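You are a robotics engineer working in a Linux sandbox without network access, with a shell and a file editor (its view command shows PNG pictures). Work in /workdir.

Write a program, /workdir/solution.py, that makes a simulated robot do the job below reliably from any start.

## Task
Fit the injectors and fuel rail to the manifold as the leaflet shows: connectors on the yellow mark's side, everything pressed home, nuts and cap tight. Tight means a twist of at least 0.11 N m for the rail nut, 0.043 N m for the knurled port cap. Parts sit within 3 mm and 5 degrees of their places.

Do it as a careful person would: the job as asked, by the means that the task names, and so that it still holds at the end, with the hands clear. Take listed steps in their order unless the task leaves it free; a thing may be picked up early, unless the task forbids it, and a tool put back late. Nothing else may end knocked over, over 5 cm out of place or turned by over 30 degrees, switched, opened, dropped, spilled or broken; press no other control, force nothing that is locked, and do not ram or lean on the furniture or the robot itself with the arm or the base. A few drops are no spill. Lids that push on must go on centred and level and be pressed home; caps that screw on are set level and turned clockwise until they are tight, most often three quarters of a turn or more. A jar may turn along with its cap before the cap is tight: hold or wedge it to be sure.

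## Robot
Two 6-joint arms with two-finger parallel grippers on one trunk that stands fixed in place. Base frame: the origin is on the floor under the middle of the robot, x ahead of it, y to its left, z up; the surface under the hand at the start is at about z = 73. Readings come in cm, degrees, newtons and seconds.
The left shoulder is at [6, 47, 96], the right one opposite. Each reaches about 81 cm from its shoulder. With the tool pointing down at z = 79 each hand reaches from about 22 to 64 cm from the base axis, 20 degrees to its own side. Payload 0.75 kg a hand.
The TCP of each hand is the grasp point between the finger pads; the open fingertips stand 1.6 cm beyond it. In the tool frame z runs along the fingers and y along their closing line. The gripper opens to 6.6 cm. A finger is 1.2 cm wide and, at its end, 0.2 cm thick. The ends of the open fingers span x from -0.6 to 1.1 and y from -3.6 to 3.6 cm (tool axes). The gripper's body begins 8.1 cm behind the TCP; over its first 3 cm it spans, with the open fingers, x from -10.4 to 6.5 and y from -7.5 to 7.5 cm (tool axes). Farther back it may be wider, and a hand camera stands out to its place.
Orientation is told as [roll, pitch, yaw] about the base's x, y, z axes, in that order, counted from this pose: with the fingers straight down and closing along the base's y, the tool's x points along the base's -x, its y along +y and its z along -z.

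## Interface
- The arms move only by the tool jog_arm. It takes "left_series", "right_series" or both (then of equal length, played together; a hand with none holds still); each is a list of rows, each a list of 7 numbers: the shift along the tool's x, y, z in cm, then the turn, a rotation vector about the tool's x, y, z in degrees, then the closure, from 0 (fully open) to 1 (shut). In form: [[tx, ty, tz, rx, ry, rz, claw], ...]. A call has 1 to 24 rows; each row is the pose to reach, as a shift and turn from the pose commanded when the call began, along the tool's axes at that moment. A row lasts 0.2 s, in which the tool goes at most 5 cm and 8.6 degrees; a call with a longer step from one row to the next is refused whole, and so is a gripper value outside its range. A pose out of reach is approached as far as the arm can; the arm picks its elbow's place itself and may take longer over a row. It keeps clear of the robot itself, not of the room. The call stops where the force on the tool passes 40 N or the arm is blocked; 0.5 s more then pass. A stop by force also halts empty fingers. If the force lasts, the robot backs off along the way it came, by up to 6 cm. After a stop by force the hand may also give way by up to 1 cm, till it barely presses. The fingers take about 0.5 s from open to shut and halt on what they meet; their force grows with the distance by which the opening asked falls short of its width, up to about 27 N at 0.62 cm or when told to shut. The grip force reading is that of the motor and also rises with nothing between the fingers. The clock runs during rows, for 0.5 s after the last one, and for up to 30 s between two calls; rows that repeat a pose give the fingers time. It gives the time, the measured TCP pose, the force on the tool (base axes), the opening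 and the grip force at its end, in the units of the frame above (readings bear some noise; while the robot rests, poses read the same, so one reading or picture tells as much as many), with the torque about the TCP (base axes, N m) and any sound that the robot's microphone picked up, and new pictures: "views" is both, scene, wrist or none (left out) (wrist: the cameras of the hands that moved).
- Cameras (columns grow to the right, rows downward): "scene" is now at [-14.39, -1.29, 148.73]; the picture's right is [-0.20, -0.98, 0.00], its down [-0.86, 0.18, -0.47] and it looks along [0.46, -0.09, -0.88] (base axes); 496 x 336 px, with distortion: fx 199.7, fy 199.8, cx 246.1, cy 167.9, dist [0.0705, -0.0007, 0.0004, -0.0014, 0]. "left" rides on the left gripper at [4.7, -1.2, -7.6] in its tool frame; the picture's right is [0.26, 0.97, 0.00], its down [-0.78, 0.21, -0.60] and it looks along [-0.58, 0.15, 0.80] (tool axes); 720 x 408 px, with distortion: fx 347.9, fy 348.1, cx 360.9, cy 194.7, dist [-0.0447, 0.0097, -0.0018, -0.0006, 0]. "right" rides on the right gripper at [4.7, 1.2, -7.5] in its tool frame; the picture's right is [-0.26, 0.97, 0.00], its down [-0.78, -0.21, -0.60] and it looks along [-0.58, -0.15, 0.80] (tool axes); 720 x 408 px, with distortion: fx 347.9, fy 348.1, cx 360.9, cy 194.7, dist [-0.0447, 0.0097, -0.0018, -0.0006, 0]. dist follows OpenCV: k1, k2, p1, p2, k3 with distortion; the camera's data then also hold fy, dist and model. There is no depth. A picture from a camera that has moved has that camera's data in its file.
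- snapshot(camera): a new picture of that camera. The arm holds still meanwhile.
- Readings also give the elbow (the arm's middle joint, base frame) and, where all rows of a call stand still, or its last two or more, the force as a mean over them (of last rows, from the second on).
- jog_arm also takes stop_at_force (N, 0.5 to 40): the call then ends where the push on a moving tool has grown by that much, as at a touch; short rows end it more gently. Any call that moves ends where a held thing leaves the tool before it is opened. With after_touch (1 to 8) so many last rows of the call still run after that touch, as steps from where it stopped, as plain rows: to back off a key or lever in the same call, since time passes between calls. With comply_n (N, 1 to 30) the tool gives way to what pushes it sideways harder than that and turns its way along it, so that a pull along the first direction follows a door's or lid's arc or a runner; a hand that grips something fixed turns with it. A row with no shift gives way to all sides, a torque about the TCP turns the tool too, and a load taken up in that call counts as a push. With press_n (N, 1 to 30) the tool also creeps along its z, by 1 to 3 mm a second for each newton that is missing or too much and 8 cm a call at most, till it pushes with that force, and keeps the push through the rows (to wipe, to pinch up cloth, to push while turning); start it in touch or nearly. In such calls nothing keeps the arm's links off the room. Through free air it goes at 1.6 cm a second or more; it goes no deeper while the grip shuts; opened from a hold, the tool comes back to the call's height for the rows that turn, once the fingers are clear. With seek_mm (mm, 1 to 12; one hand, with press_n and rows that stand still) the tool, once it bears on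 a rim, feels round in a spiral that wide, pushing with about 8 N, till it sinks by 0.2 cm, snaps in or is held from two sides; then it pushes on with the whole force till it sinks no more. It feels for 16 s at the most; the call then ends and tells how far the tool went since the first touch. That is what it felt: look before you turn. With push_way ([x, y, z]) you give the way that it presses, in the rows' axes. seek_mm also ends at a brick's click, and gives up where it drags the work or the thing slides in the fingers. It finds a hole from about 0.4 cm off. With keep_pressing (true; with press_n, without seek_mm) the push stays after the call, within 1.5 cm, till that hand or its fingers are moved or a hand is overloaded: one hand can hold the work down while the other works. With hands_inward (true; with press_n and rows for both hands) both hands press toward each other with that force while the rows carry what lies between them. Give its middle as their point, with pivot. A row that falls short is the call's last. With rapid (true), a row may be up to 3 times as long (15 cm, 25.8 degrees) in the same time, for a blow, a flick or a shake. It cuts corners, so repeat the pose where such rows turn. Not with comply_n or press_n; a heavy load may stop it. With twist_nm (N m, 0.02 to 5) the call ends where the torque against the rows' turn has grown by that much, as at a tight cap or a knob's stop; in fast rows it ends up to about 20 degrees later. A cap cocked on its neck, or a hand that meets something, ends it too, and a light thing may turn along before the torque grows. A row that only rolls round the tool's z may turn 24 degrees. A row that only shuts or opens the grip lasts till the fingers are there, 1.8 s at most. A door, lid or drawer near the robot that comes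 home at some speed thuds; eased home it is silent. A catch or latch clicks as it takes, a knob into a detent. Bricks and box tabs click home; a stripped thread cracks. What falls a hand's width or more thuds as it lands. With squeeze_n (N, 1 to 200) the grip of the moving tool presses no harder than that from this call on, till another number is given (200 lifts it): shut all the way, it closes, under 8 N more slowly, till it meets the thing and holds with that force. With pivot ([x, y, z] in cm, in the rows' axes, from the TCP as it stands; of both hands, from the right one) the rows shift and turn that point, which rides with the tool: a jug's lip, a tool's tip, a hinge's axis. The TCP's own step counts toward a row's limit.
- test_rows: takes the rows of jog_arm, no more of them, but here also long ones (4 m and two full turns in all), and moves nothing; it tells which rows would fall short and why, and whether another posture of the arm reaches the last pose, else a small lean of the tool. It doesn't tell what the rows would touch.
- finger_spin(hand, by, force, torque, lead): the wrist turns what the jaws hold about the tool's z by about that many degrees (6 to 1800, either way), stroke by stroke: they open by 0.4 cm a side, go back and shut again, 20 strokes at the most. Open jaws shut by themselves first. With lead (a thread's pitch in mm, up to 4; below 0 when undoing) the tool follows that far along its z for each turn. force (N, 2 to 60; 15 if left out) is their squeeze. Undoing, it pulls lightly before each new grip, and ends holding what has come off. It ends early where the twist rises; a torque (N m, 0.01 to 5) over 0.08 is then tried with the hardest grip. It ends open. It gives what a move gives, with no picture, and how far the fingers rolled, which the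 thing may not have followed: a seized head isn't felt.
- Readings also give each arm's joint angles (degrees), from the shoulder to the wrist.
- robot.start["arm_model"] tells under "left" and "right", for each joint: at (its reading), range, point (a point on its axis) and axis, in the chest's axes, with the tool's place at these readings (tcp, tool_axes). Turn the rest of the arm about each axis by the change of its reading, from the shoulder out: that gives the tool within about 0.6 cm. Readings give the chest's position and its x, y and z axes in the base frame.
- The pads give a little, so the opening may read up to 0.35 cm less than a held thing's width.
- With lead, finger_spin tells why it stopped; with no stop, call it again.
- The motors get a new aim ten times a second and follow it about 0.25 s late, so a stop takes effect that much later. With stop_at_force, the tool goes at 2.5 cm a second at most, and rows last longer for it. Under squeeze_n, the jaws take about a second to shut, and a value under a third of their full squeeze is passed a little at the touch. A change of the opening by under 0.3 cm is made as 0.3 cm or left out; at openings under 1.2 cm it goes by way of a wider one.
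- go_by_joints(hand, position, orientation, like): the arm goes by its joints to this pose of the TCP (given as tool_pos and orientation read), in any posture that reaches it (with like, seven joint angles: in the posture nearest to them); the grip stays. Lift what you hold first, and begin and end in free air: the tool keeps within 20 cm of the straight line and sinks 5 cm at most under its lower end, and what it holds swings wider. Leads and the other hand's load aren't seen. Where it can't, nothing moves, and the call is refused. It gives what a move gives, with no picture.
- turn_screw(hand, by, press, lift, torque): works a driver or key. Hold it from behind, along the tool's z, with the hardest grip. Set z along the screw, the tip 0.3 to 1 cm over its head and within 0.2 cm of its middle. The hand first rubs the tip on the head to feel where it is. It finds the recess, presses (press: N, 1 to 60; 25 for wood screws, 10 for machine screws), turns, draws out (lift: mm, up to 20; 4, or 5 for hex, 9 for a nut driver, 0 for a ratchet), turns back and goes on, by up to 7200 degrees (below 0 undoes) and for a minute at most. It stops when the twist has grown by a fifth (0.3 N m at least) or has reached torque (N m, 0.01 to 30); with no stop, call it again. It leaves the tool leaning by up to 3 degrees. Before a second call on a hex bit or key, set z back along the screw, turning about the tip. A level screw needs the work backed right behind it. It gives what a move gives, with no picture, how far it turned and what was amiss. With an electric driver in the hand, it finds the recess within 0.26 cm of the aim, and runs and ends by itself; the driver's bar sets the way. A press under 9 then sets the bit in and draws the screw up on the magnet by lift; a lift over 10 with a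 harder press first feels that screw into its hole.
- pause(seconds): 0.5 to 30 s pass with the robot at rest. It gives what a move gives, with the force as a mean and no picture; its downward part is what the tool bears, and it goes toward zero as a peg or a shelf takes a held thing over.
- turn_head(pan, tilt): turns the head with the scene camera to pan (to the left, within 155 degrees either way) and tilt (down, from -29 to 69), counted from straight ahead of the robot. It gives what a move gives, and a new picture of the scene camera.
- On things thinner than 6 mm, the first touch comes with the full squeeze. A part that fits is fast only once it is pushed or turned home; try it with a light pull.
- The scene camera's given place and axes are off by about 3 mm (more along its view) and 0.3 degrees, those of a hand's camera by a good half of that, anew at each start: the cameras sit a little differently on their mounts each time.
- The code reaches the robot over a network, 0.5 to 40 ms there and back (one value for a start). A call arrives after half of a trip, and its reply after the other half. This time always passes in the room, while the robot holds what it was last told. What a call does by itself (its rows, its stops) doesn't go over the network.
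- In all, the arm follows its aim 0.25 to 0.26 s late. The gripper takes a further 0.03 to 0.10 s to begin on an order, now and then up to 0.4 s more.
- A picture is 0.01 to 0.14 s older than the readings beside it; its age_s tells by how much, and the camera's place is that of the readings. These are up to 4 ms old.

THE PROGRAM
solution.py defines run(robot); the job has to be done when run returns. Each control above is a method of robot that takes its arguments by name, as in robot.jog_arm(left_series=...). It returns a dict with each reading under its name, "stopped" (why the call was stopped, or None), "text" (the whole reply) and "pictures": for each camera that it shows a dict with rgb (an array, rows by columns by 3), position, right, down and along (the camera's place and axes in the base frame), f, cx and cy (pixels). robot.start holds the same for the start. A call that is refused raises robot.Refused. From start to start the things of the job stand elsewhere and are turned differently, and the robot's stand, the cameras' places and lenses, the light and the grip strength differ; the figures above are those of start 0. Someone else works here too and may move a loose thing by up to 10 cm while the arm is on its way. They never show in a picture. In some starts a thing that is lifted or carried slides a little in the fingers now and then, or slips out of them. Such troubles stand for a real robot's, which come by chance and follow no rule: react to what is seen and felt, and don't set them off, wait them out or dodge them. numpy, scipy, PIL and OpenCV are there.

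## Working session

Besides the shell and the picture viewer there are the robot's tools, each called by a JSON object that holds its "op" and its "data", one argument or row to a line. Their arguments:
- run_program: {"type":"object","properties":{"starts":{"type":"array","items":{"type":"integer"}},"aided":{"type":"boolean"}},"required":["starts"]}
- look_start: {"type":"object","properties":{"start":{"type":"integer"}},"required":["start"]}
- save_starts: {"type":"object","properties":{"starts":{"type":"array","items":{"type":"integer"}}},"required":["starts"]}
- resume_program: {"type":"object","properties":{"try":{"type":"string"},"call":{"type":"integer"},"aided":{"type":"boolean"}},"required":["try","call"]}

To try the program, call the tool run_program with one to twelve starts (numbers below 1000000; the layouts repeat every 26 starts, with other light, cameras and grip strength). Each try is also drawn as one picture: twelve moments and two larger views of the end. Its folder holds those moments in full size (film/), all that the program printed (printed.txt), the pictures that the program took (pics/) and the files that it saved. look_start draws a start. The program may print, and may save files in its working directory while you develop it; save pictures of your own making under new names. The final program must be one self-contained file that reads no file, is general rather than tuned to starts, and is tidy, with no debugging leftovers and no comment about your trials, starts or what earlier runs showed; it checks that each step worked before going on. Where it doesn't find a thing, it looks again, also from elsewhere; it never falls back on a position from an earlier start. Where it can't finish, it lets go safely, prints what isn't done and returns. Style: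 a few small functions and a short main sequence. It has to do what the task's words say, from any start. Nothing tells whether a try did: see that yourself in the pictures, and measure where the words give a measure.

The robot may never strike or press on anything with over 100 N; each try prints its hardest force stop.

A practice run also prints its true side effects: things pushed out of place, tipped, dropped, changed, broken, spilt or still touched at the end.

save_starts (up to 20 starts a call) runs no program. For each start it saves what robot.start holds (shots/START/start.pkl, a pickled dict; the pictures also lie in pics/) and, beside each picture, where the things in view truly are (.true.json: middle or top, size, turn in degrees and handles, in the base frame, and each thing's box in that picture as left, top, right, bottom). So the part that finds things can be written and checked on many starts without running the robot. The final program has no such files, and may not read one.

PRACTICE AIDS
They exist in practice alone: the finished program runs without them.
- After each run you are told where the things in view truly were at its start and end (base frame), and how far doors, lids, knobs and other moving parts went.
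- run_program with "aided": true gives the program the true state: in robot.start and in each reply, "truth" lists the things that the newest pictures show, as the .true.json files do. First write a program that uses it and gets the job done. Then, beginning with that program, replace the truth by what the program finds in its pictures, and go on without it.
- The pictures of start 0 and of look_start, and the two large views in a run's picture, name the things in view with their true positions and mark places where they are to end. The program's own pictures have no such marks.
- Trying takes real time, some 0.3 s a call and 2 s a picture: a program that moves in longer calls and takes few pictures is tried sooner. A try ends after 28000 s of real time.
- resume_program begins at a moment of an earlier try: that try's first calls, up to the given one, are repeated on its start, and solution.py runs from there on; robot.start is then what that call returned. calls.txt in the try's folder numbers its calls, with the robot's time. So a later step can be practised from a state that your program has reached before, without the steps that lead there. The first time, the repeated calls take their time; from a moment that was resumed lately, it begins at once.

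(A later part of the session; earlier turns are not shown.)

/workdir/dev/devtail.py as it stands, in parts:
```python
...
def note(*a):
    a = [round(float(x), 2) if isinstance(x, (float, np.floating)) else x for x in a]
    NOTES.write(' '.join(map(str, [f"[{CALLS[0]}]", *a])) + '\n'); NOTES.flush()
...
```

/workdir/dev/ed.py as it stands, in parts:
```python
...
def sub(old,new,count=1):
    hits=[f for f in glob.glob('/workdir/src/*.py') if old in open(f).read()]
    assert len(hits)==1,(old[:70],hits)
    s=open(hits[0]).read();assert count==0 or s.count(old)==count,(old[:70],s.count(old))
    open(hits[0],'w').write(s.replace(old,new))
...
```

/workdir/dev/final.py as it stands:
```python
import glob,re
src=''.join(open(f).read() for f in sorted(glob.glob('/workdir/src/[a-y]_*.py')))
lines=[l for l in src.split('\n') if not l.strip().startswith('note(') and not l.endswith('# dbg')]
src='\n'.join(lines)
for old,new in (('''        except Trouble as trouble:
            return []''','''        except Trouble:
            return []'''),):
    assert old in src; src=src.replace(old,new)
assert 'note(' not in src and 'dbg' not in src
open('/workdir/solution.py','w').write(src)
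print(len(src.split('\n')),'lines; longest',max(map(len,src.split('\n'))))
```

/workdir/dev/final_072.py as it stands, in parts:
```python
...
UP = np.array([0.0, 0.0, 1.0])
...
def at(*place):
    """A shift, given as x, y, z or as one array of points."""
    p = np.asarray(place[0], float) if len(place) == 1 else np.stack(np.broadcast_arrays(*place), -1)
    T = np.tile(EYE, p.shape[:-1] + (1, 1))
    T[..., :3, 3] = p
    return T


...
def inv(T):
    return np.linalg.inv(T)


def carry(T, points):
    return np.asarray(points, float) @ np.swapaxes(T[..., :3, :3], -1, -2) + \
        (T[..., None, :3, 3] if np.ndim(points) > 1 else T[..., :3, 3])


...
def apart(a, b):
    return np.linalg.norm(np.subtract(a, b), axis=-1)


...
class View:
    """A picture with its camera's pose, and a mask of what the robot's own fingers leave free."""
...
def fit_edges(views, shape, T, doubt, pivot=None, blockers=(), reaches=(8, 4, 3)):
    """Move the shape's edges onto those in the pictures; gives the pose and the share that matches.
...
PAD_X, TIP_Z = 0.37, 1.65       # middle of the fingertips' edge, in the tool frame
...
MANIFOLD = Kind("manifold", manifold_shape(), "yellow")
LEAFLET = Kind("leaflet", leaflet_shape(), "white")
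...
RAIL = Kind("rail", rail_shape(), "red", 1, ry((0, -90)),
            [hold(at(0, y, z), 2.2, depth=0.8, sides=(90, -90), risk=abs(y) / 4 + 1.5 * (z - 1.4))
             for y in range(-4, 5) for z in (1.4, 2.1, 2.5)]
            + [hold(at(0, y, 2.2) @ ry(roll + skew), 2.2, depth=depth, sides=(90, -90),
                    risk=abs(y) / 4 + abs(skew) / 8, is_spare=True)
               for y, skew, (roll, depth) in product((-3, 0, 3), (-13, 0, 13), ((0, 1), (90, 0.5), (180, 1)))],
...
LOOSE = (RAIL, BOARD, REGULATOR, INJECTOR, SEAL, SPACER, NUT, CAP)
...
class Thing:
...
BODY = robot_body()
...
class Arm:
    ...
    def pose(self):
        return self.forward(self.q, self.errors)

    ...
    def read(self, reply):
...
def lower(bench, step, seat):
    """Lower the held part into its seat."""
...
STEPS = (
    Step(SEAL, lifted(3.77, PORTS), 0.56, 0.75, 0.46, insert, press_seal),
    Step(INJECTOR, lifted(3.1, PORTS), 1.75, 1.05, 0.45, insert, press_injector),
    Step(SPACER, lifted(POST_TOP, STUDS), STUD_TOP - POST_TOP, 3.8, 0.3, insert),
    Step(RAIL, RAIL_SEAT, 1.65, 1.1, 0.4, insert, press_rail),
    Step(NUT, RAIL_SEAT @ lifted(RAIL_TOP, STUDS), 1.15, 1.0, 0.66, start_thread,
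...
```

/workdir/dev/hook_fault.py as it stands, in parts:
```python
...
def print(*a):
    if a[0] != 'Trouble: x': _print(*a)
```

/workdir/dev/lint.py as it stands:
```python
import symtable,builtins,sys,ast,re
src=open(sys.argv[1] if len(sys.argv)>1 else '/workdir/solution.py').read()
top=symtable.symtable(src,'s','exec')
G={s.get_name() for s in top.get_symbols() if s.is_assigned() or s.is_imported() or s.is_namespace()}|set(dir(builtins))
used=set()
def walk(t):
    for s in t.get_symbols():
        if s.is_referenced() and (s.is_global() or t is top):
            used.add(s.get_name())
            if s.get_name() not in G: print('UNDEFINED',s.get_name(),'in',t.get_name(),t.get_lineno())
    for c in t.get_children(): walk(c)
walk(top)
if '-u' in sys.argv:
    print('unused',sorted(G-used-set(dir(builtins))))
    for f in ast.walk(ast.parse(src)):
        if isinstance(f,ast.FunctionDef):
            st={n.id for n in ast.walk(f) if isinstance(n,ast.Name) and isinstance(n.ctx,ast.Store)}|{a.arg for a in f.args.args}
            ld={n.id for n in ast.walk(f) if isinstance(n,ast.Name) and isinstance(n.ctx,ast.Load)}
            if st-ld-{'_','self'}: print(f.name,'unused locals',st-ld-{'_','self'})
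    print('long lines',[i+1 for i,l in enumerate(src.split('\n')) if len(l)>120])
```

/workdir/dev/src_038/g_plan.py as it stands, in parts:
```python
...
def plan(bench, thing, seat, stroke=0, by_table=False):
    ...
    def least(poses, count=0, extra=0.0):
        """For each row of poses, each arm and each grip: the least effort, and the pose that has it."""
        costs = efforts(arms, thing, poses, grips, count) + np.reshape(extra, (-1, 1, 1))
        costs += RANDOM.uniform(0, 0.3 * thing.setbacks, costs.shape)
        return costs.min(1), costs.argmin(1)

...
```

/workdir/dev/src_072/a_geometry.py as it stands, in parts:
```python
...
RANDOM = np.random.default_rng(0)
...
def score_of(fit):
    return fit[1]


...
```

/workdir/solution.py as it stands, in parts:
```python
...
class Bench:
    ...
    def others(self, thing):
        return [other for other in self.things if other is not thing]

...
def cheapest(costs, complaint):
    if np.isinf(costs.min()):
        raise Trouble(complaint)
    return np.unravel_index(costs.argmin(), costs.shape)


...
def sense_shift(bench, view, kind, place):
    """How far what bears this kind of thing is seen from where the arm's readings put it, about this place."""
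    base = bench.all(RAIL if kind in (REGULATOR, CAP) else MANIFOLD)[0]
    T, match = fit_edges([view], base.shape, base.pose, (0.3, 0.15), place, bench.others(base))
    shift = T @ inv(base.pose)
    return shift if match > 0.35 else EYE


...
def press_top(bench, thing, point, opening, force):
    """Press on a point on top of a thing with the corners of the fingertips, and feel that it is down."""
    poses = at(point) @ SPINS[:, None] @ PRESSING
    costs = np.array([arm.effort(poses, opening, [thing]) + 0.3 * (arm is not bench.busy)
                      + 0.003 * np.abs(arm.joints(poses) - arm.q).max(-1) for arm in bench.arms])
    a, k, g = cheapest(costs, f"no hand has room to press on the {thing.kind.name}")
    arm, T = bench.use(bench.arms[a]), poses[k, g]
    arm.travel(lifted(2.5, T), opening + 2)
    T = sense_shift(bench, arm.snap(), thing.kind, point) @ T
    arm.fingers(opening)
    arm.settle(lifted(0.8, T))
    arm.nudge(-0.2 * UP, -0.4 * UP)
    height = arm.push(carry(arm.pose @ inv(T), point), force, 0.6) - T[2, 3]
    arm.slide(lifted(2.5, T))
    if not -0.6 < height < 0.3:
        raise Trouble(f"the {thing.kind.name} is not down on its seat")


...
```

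View /workdir/v/o.jpg

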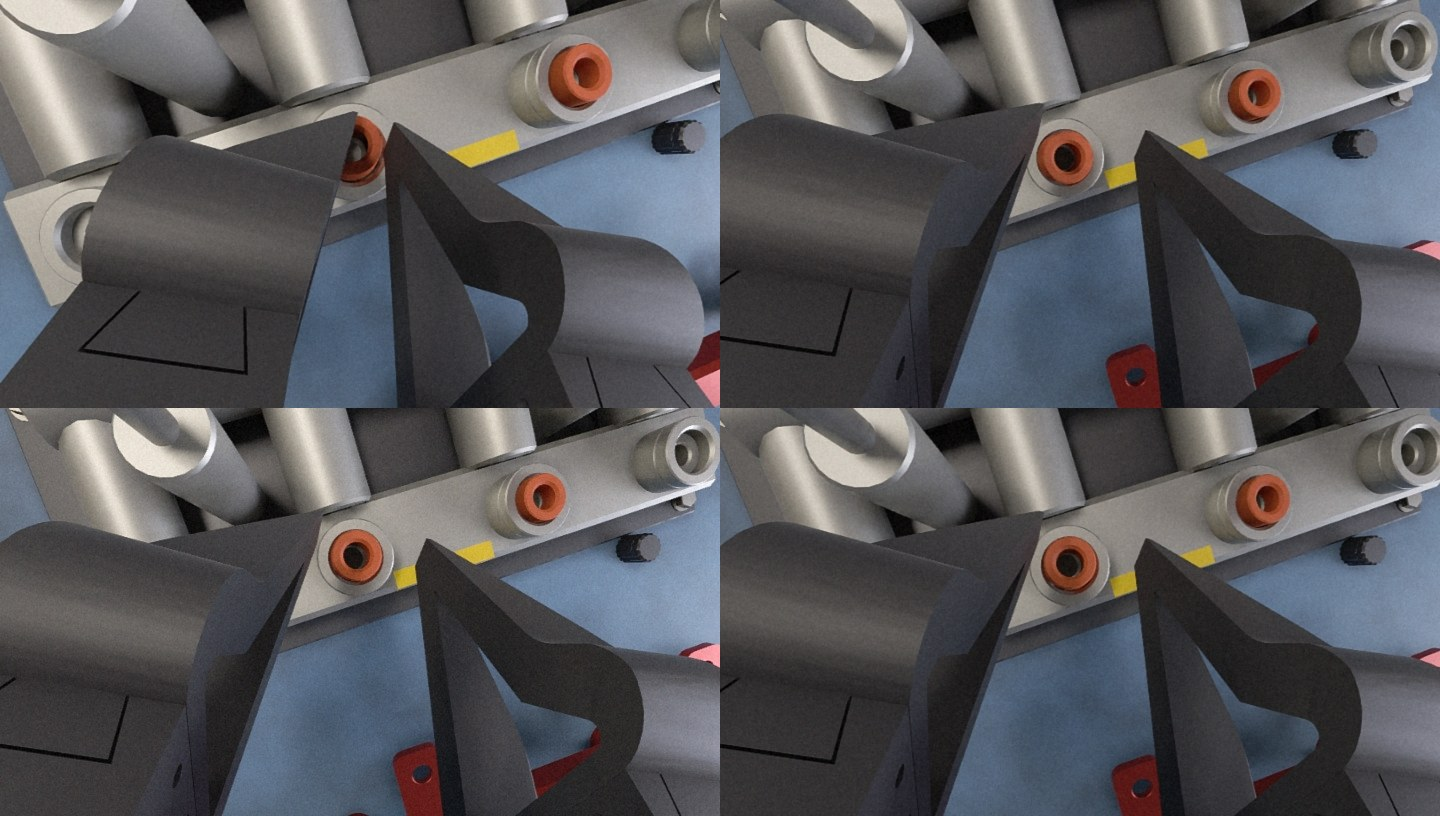

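```bash
cd /workdir && cat > dev/t162.py <<'E'
import pickle,json,glob,sys,os
exec(open('/workdir/dev/final_072.py').read())
np.set_printoptions(precision=2,suppress=True,linewidth=160)
def load(f):
    c=json.load(open(f[:-3]+'json')); c['rgb']=cv2.imread(f)[...,::-1].copy(); return View(c)
f=open('/workdir/runs/075_start275/out.pkl','rb')
while True:
    k,x=pickle.load(f)
    if k=='view' and x['call']==235: break
KINDS={k.name:k for k in LOOSE+(MANIFOLD,LEAFLET,BODY.kind)}
things=[Thing(KINDS[n],T,fit) for n,T,fit in x['things']]
man=[t for t in things if t.kind is MANIFOLD][0]; others=[t for t in things if t is not man]
ref=load('/workdir/runs/075_start275/pics/271_left.png')
seat=min(man.pose@STEPS[0].seats,key=lambda T:abs(T[1,3]-4)); place=carry(seat,(0,0,1.1))
for g in ['/workdir/runs/075_start275/pics/271_left.png']+[f'/workdir/runs/073_start275/pics/{n}_left.png' for n in (270,296,318,342,364,390,417,442,466,490)]:
    v=load(g); d=v.pose[:3,3]-ref.pose[:3,3]
    P=x['pose']@inv(ref.pose)@v.pose; P[:3,3]=x['pose'][:3,3]+d; v.pose=P
    v.free=cv2.imdecode(x['free'],-1)
    out=[]
    for dy in (0,-0.2,0.2,-0.4):
        v.pose=at(0,-dy,0)@P
        T,m=fit_edges([v],man.shape,man.pose,(0.3,0.15),place,others); out+=[round(m,2),carry(T@inv(man.pose),place)-place+(0,dy,0)]
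    print(g[-12:],*out)
E
python3 dev/t162.py; python3 - <<'E'
import json,glob
for r,ns in (('073',(243,246,251,259,270)),('075',(244,247,252,260,271))):
    for n in ns:
        for f in glob.glob(f'/workdir/runs/{r}_start275/pics/{n}_left.json'):
            c=json.load(open(f)); print(r,n,c['position'],c['along'])
E
```

```text
271_left.png 0.62 [ 0.01 -0.02 -0.03] 0.62 [ 0.01 -0.02 -0.03] 0.62 [ 0.01 -0.02 -0.03] 0.5 [-0.01 -0.26 -0.27]
270_left.png 0.61 [ 0.02 -0.02 -0.04] 0.61 [ 0.02 -0.02 -0.04] 0.61 [ 0.02 -0.02 -0.04] 0.54 [-0.   -0.21 -0.19]
296_left.png 0.61 [ 0.    0.01 -0.02] 0.62 [-0.    0.   -0.02] 0.61 [ 0.    0.01 -0.03] 0.5 [-0.04 -0.37 -0.28]
318_left.png 0.61 [-0.03  0.    0.  ] 0.62 [-0.03  0.   -0.  ] 0.62 [-0.03  0.01  0.  ] 0.52 [-0.07 -0.34 -0.3 ]
342_left.png 0.62 [ 0.01  0.02 -0.02] 0.62 [ 0.01  0.02 -0.02] 0.62 [ 0.01  0.02 -0.02] 0.5 [-0.03 -0.36 -0.3 ]
364_left.png 0.6 [-0.    0.   -0.03] 0.61 [-0.    0.   -0.03] 0.6 [-0.    0.   -0.03] 0.52 [-0.05 -0.38 -0.33]
390_left.png 0.6 [-0.    0.02 -0.03] 0.6 [-0.    0.01 -0.03] 0.6 [-0.    0.02 -0.04] 0.51 [-0.03 -0.39 -0.25]
417_left.png 0.62 [ 0.01 -0.01 -0.04] 0.62 [ 0.01 -0.01 -0.03] 0.62 [ 0.01 -0.01 -0.04] 0.5 [-0.02 -0.38 -0.23]
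442_left.png 0.61 [ 0.01  0.02 -0.03] 0.61 [ 0.01  0.01 -0.03] 0.61 [ 0.01  0.02 -0.03] 0.52 [-0.01 -0.37 -0.28]
466_left.png 0.61 [ 0.01  0.02 -0.04] 0.62 [ 0.01  0.02 -0.03] 0.6 [ 0.01  0.02 -0.04] 0.52 [-0.03 -0.37 -0.31]
490_left.png 0.6 [ 0.01 -0.01 -0.05] 0.6 [ 0.01 -0.01 -0.05] 0.6 [ 0.01 -0.   -0.05] 0.52 [ 0.   -0.29 -0.2 ]
073 243 [53.86, 23.35, 86.36] [-0.0141, -0.2033, -0.979]
073 246 [56.41, 4.67, 91.09] [-0.1471, -0.0831, -0.9856]
073 251 [56.33, 5.04, 88.76] [-0.1367, -0.0932, -0.9862]
073 259 [56.25, 4.91, 87.94] [-0.1301, -0.0909, -0.9873]
073 270 [56.21, 4.65, 90.42] [-0.1115, -0.1324, -0.9849]
075 244 [53.56, 23.43, 86.76] [0.0158, -0.2118, -0.9771]
075 247 [56.13, 5.15, 91.1] [-0.1444, -0.1155, -0.9827]
075 260 [56.33, 5.01, 88.14] [-0.1559, -0.0975, -0.983]
075 271 [56.07, 5.14, 90.69] [-0.1149, -0.1306, -0.9848]
```

```bash
cd /workdir && grep -n "^def fit_edges" -A48 src/c_vision.py; ls runs/*/out.pkl | wc -l; ls runs/*/out.pkl | tail -30 | cut -d/ -f2 | tr '\n' ' '; nproc
cat > dev/t163.py <<'E'
import os; os.environ['OMP_NUM_THREADS']='1'; os.environ['OPENBLAS_NUM_THREADS']='1'
import pickle,json,glob,sys,re,time
exec(open('/workdir/dev/final_072.py').read())
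cv2.setNumThreads(1)
np.set_printoptions(precision=2,suppress=True,linewidth=160)
KINDS={k.name:k for k in LOOSE+(MANIFOLD,LEAFLET,BODY.kind)}; KINDS['base']=BODY.kind
def job(d):
    L=open(d+'/notes.txt').read().split('\n'); want={}
    for a,b in zip(L,L[1:]):
        m=re.match(r'\[(\d+)\] manifold',a)
        if m and ('settle' in b.lower() or 'before press' in b): want[int(m.group(1))]='press' if 'before press' in b else 'hover'
    f=open(d+'/out.pkl','rb'); out=[]; n=0
    while True:
        try: k,x=pickle.load(f)
        except Exception: break
        if k!='view' or x['call'] not in want: continue
        n+=1
        if n%2: continue
        v=View.__new__(View); v.__dict__.update(x); v.rgb=cv2.imdecode(x['rgb'],1)[...,::-1].copy(); v.free=cv2.imdecode(x['free'],-1)
        things=[Thing(KINDS[n_],T,fit) for n_,T,fit in x['things']]
        tip=carry(x['tool'],(PAD_X,0,1.5)); man=[t for t in things if t.kind is MANIFOLD][0]
        st=[s for s in STEPS if s.kind.name==x['held']] or STEPS[:2]+STEPS[4:5]
        seat=min([T for s in st for T in man.pose@s.seats],key=lambda T:apart(T[:2,3],tip[:2]))
        place=seat[:3,3]+UP
        base=[t for t in things if t.kind is (RAIL if x['held'] in('regulator','cap') else MANIFOLD)][0]; others=[t for t in things if t is not base]
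        res=[]; t0=time.process_time()
        for s in ((0,0,0),(0,.35,0),(0,-.35,0),(.35,0,0),(-.35,0,0)):
            T,m=fit_edges([v],base.shape,at(s)@base.pose,(0.3,0.15),place,others); res.append(np.r_[m,carry(T@inv(base.pose),place)-place])
        out.append((d[-12:],x['call'],want[x['call']],x['held'],np.array(res),(time.process_time()-t0)/5))
    return out
from multiprocessing import Pool
ds=[os.path.dirname(f) for f in sorted(glob.glob('/workdir/runs/*/out.pkl')) if os.path.getsize(f)>2e7][-14:]
with Pool(os.cpu_count()) as p: R=sum(p.map(job,ds,1),[])
pickle.dump(R,open('/workdir/dev/shift.pkl','wb'))
print(len(R),'time',np.mean([r[5] for r in R]))
for r in R:
    a=r[4]; k=a[:,0].argmax()
    if apart(a[k,1:],a[0,1:])>0.15: print(*r[:4],a[0],k,a[k])
E
time timeout 400 python3 dev/t163.py | tail -50
```

```text
148:def fit_edges(views, shape, T, doubt, pivot=None, blockers=(), reaches=(8, 4, 3)):
149-    """Move the shape's edges onto those in the pictures; gives the pose and the share that matches.
150-
151-    doubt tells how far the pose may be off, in degrees and cm: one figure each, or three.
152-    """
153-    pivot = carry(T, shape.middle) if pivot is None else pivot
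154-    prior, x = np.diag(np.repeat(doubt, 6 // len(doubt)) ** -2.0), np.zeros(6)
155-    for reach in reaches:
156-        found = []
157-        for view in views:
158-            points, pixels, normals = view.outline(shape, twist(x, pivot) @ T, blockers)
159-            if len(points) > 5:
160-                flow = np.einsum("ni,nij->nj", normals, view.flow(points, pivot + x[3:]))
161-                found.append((*view.steps(pixels, normals, reach), flow))
162-        if not found:
163-            return T, 0.0
164-        offsets, strengths, flow = map(np.concatenate, zip(*found))
165-        dx = np.zeros(6)
166-        for blur in np.geomspace(reach / 2, max(reach / 5, 0.7), 6):
167-            weights = strengths * np.exp(-0.5 * ((offsets - (flow @ dx)[:, None]) / blur) ** 2)
168-            total = weights.sum(1)
169-            match = total / (total + 0.15)
170-            pull = flow.T * match / (4 * blur ** 2)
171-            dx = np.linalg.solve(pull @ flow + prior, pull @ ((weights * offsets).sum(1) / (total + 1e-9)) - prior @ x)
172-        x += dx
173-    return twist(x, pivot) @ T, match.sum() / max(len(match), 40)
174-
175-
176-def edge_scores(view, shape, poses):
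177-    """How well the shape's edges match the picture at each of many poses near the first."""
178-    points, _, normals = view.outline(shape, poses[0], anywhere=True)
179-    pick = RANDOM.permutation(len(points))[:400]
180-    bins = np.round(np.arctan2(normals[pick, 1], normals[pick, 0]) * 8 / np.pi).astype(int) % 8
181-    scores = []
182-    for part in np.array_split(poses @ inv(poses[0]), len(poses) // 400 + 1):
183-        v, u, seen = view.cells(view.project(carry(part, points[pick])))
184-        scores.append((view.edge_maps[bins, v, u] * seen).sum(1) / (len(pick) + 20))
185-    return np.concatenate(scores)
186-
187-
188-def colour_scores(views, shape, poses, exact=False):
189-    """How well the shape's colours fill its outline, and end there, at each pose: from -1 to 1.
190-
191-    Only an exact score takes account of how the shape hides itself.
192-    """
193-    points, normals, colours = (a[:1200 if exact else 240] for a in shape.skin)
194-    total = count = 0
195-    for view in views:
196-        eyes = carry(inv(poses), view.eye)[:, None]
188
056_start216 056_start217 056_start218 056_start219 056_start220 056_start223 057_start223 058_start223 059_start223 060_start223 061_start223 062_start223 063_start110 064_start221 064_start222 064_start223 064_start224 064_start225 064_start226 064_start227 064_start229 064_start230 064_start231 064_start232 066_start240 069_start251 070_start251 071_start251 074_start275 075_start275 2
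367 time 0.0362241282256131
056_start218 401 hover seal [ 0.64  0.1  -0.02 -0.08] 2 [ 0.65  0.03 -0.08 -0.37]
056_start219 180 hover seal [0.48 0.08 0.05 0.03] 3 [0.52 0.24 0.02 0.07]
056_start220 558 press None [0. 0. 0. 0.] 1 [ 0.02  0.    0.29 -0.03]
064_start222 176 hover seal [ 0.59 -0.03 -0.01 -0.08] 2 [ 0.59 -0.02 -0.23 -0.31]
064_start222 1054 hover nut [ 0.73 -0.07 -0.05  0.07] 4 [ 0.73 -0.18 -0.04  0.19]
064_start223 2205 hover None [0.68 0.06 0.02 0.04] 4 [ 0.68 -0.11 -0.01  0.21]
064_start225 1707 hover regulator [ 0.52 -0.12  0.    0.02] 4 [ 0.55 -0.37 -0.    0.07]
064_start226 1404 hover None [0.76 0.04 0.01 0.02] 1 [ 0.77  0.06  0.13 -0.08]
064_start226 1543 hover None [ 0.67 -0.03 -0.07  0.02] 2 [ 0.7   0.03 -0.43 -0.07]
064_start227 1538 hover regulator [ 0.62  0.14 -0.04  0.02] 4 [ 0.62 -0.1  -0.01 -0.05]
064_start229 2042 hover None [ 0.64  0.01 -0.    0.03] 3 [ 0.64  0.16  0.   -0.1 ]
064_start230 167 hover seal [ 0.53  0.   -0.03 -0.03] 2 [ 0.54 -0.06 -0.19 -0.24]
064_start230 1140 hover None [ 0.67 -0.05  0.03  0.03] 4 [ 0.67 -0.16 -0.01  0.13]
064_start231 179 hover seal [ 0.57 -0.06 -0.01 -0.14] 2 [ 0.59 -0.04 -0.21 -0.35]
real	0m35.115s
user	1m8.283s
sys	0m0.273s
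```

```bash
cd /workdir && python3 - <<'E'
exec(open('/workdir/dev/ed.py').read())
sub('''    T, match = fit_edges([view], base.shape, base.pose, (0.3, 0.15), place, bench.others(base))
    shift = T @ inv(base.pose)
''','''    fits = [fit_edges([view], base.shape, at(0.35 * x, 0.35 * y, 0) @ base.pose, (0.3, 0.15), place, bench.others(base))
            for x, y in ((0, 0), (1, 0), (-1, 0), (0, 1), (0, -1))]
    T, match = max(fits, key=lambda found: score_of(found) + 0.06 * (found is fits[0]))
    shift = T @ inv(base.pose)
    note("OTHER START", np.array([f[1] for f in fits])) if T is not fits[0][0] else 0  # dbg
''')
sub('''    a, k, g = cheapest(costs, f"no hand has room to press on''','''    costs += RANDOM.uniform(0, 0.3 * thing.setbacks, costs.shape)
    a, k, g = cheapest(costs, f"no hand has room to press on''')
E
grep -n "^def at\b" -A8 src/a_geometry.py; grep -n "score_of" src/a_geometry.py src/c_vision.py | head -2; ls runs/075_start275/*.pkl
bash dev/go.sh 075_start275 188 2; cat >> solution.py <<'E'
_restore = restore
def restore(b, robot):
    _restore(b, robot)
    b.arms[0].errors[10] += 0.48
E
```

```text
33:def at(*place):
34-    """A shift, given as x, y, z or as one array of points."""
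35-    p = np.asarray(place[0], float) if len(place) == 1 else np.stack(np.broadcast_arrays(*place), -1)
36-    T = np.tile(EYE, p.shape[:-1] + (1, 1))
37-    T[..., :3, 3] = p
38-    return T
39-
40-
41-def lifted(height, T):
src/a_geometry.py:96:def score_of(fit):
runs/075_start275/ck_115.pkl
runs/075_start275/ck_188.pkl
runs/075_start275/ck_259.pkl
runs/075_start275/out.pkl
/workdir/runs/075_start275/ck_188.pkl
```

{"op": "resume_program", "data": {
  "try": "075_start275",
  "call": 188,
  "aided": true
}}

```text
start 275: the program ran to its end; ended at 573 s after 172 calls; force stops 0; side effects: none; picture: runs/077_start275/film.png
truly, at the start (base frame, cm): orange injector seal middle [55.2, 22.9, 73.5], turned 60.0 degrees; orange injector seal middle [44.2, 16.8, 73.5], turned -160.0 degrees; orange injector seal middle [54.7, 38.7, 73.5], turned 71.0 degrees; rail spacer middle [67.9, -42.3, 74.2], turned 13.0 degrees; rail spacer middle [46.8, -35.6, 74.2], turned -43.0 degrees; red fuel rail middle [43.7, -3.1, 75.3], turned -92.0 degrees; tested injector middle [45.0, 42.7, 73.9], turned 100.0 degrees; tested injector middle [53.2, 31.8, 73.9], turned -85.0 degrees; tested injector middle [65.5, 50.3, 73.9], turned 130.0 degrees; tested injector middle [48.3, 23.4, 73.9], turned -115.0 degrees; rail nut middle [37.0, -22.1, 73.5], turned -41.0 degrees; pressure regulator middle [70.0, 27.3, 75.1], turned -147.0 degrees; knurled port cap middle [52.2, -11.8, 73.8], turned 146.0 degrees
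truly, at the end (base frame, cm): orange injector seal middle [56.5, 4.0, 77.3], turned 15.0 degrees; orange injector seal middle [56.5, -12.0, 77.3], turned -100.0 degrees; rail spacer middle [67.9, -42.3, 74.2], turned 13.0 degrees; rail spacer middle [46.8, -35.6, 74.2], turned -43.0 degrees; red fuel rail middle [43.7, -3.1, 75.3], turned -92.0 degrees; tested injector middle [45.0, 42.7, 73.9], turned 100.0 degrees; tested injector middle [53.2, 31.8, 73.9], turned -85.0 degrees; tested injector middle [65.5, 50.3, 73.9], turned 130.0 degrees; tested injector middle [48.3, 23.4, 73.9], turned -115.0 degrees; pressure regulator middle [70.0, 27.3, 75.1], turned -147.0 degrees; knurled port cap middle [52.2, -11.8, 73.8], turned 146.0 degrees; leaflet middle [88.3, -2.1, 86.3], turned -73.0 degrees
    ~~~~~~~^^^^^^^^^^^^^^^^^^^^^^^^
  File "solution.py", line 2237, in persist
    if STATE['count'] >= STATE.get('skip', 0) + STATE.get('steps', 99): raise SystemError('enough')
                                                                        ^^^^^^^^^^^^^^^^^^^^^^^^^^^
SystemError: enough
```

```bash
cd /workdir && cp dev/final_072.py solution.py; grep "manifold\|OTHER\|pressed\|check seat\|before press\|TROUBLE\|lowered\|plan \|Error" runs/077_start275/notes.txt | cut -c1-200
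```

```text
[199] plan seal left direct cost 0.0 1.84 pitch 30.0 top True hold w1.85s0.0
[215] OTHER START [0.5  0.4  0.48 0.62 0.44]
[215] manifold 0.62 [-0.01  0.44 -0.04] [ 0.02 -0.05  0.11]
[219] OTHER START [0.51 0.41 0.27 0.6  0.49]
[219] manifold 0.6 [ 0.01  0.45 -0.06] [-0.04 -0.07  0.09]
[227] lowered [0.01 0.02 0.36] [-3.   2.5  6. ]
[237] OTHER START [0.51 0.35 0.5  0.62 0.42]
[237] manifold 0.62 [-0.03  0.46 -0.03] [-0.09 -0.1   0.08]
[237] before press | true [56.5, 4.0] z [77.0, 78.2] tilt 1 yaw 15 mine-true [-0.   0.1 -0.2]
[247] pressed -0.16 tilt 32.13
[255] OTHER START [0.58 0.58 0.58 0.72 0.54]
[255] manifold 0.72 [-0.01  0.47  0.01] [0.01 0.16 0.09]
[255] OTHER START [0.54 0.56 0.53 0.66 0.51]
[255] manifold 0.66 [-0.02  0.45 -0.02] [0.13 0.16 0.05]
[255] check seat seal True 2 0.91 0.71 [ 0.03  0.02 -0.03] 1 -0.0 | true [56.5, 4.0] z [76.8, 77.9] tilt 0 yaw 15 mine-true [0.  0.1 0. ]
[262] plan seal left relay cost 0.0 5.2 pitch 22.5 top True hold w1.85s0.0
[300] plan seal right direct cost 0.14 1.57 pitch 22.5 top True hold w1.85s0.0
[317] manifold 0.58 [-0.03 -0.04  0.  ] [ 0.05 -0.16 -0.14]
[321] manifold 0.56 [-0.02 -0.06 -0.04] [-0.14 -0.4  -0.06]
[329] lowered [ 0.09 -0.04  0.48] [1.  1.2 3.5]
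[340] manifold 0.59 [-0.   -0.05 -0.04] [ 0.1  -0.27 -0.02]
[340] before press | true [56.5, -12.0] z [77.0, 78.2] tilt 1 yaw -101 mine-true [ 0.   0.1 -0.2]
[353] pressed -0.13 tilt 24.28
[360] manifold 0.65 [ 0.02 -0.08 -0.04] [ 0.28 -0.01 -0.05]
[360] manifold 0.6 [-0.02 -0.06 -0.06] [ 0.11 -0.02  0.05]
[360] check seat seal True 2 0.91 0.68 [-0.04 -0.    0.1 ] 4 78.52 | true [56.5, -12.0] z [76.8, 77.9] tilt 0 yaw -100 mine-true [0.  0.1 0.2]
    if STATE['count'] >= STATE.get('skip', 0) + STATE.get('steps', 99): raise SystemError('enough')
SystemError: enough
```

```bash
cd /workdir && python3 dev/final.py && python3 dev/lint.py; python3 -m py_compile solution.py && cp solution.py dev/final_078.py && cp -r src dev/src_078; diff dev/final_072.py solution.py; grep -c "note(\|dbg\|open(" solution.py; grep -n "note(\|dbg\| open(" solution.py; awk 'length>120' solution.py | wc -l; df -h . | tail -1
```

```text
2100 lines; longest 120
1712c1712,1714
<     T, match = fit_edges([view], base.shape, base.pose, (0.3, 0.15), place, bench.others(base))
---
>     fits = [fit_edges([view], base.shape, at(0.35 * x, 0.35 * y, 0) @ base.pose, (0.3, 0.15), place, bench.others(base))
>             for x, y in ((0, 0), (1, 0), (-1, 0), (0, 1), (0, -1))]
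>     T, match = max(fits, key=lambda found: score_of(found) + 0.06 * (found is fits[0]))
1878a1881
>     costs += RANDOM.uniform(0, 0.3 * thing.setbacks, costs.shape)
1893c1896
<     """Push the seal in while the fingers keep it level, then press it home."""
---
>     """Push the seal in while the fingers keep it level, or a cocked one by its high side; then press it home."""
1896a1900,1902
>     elif tilt_of(seal.pose) > 6:
>         rim = carry(seal.pose @ SPINS, (0.68, 0, 1.1))
>         press_top(bench, seal, rim[rim[:, 2].argmax()], 0.1, FIRM - 5)
3
0
/dev/vda        252G   22G   60G  27% /
```

```bash
cd /workdir && grep -n "open(" solution.py | cut -c1-120
```

```text
1520:def is_open(bench, thing, paths):
1532:    onward[~is_open(bench, rail, paths)] = np.inf
1568:    costs[~is_open(bench, thing, paths)] = np.inf
```

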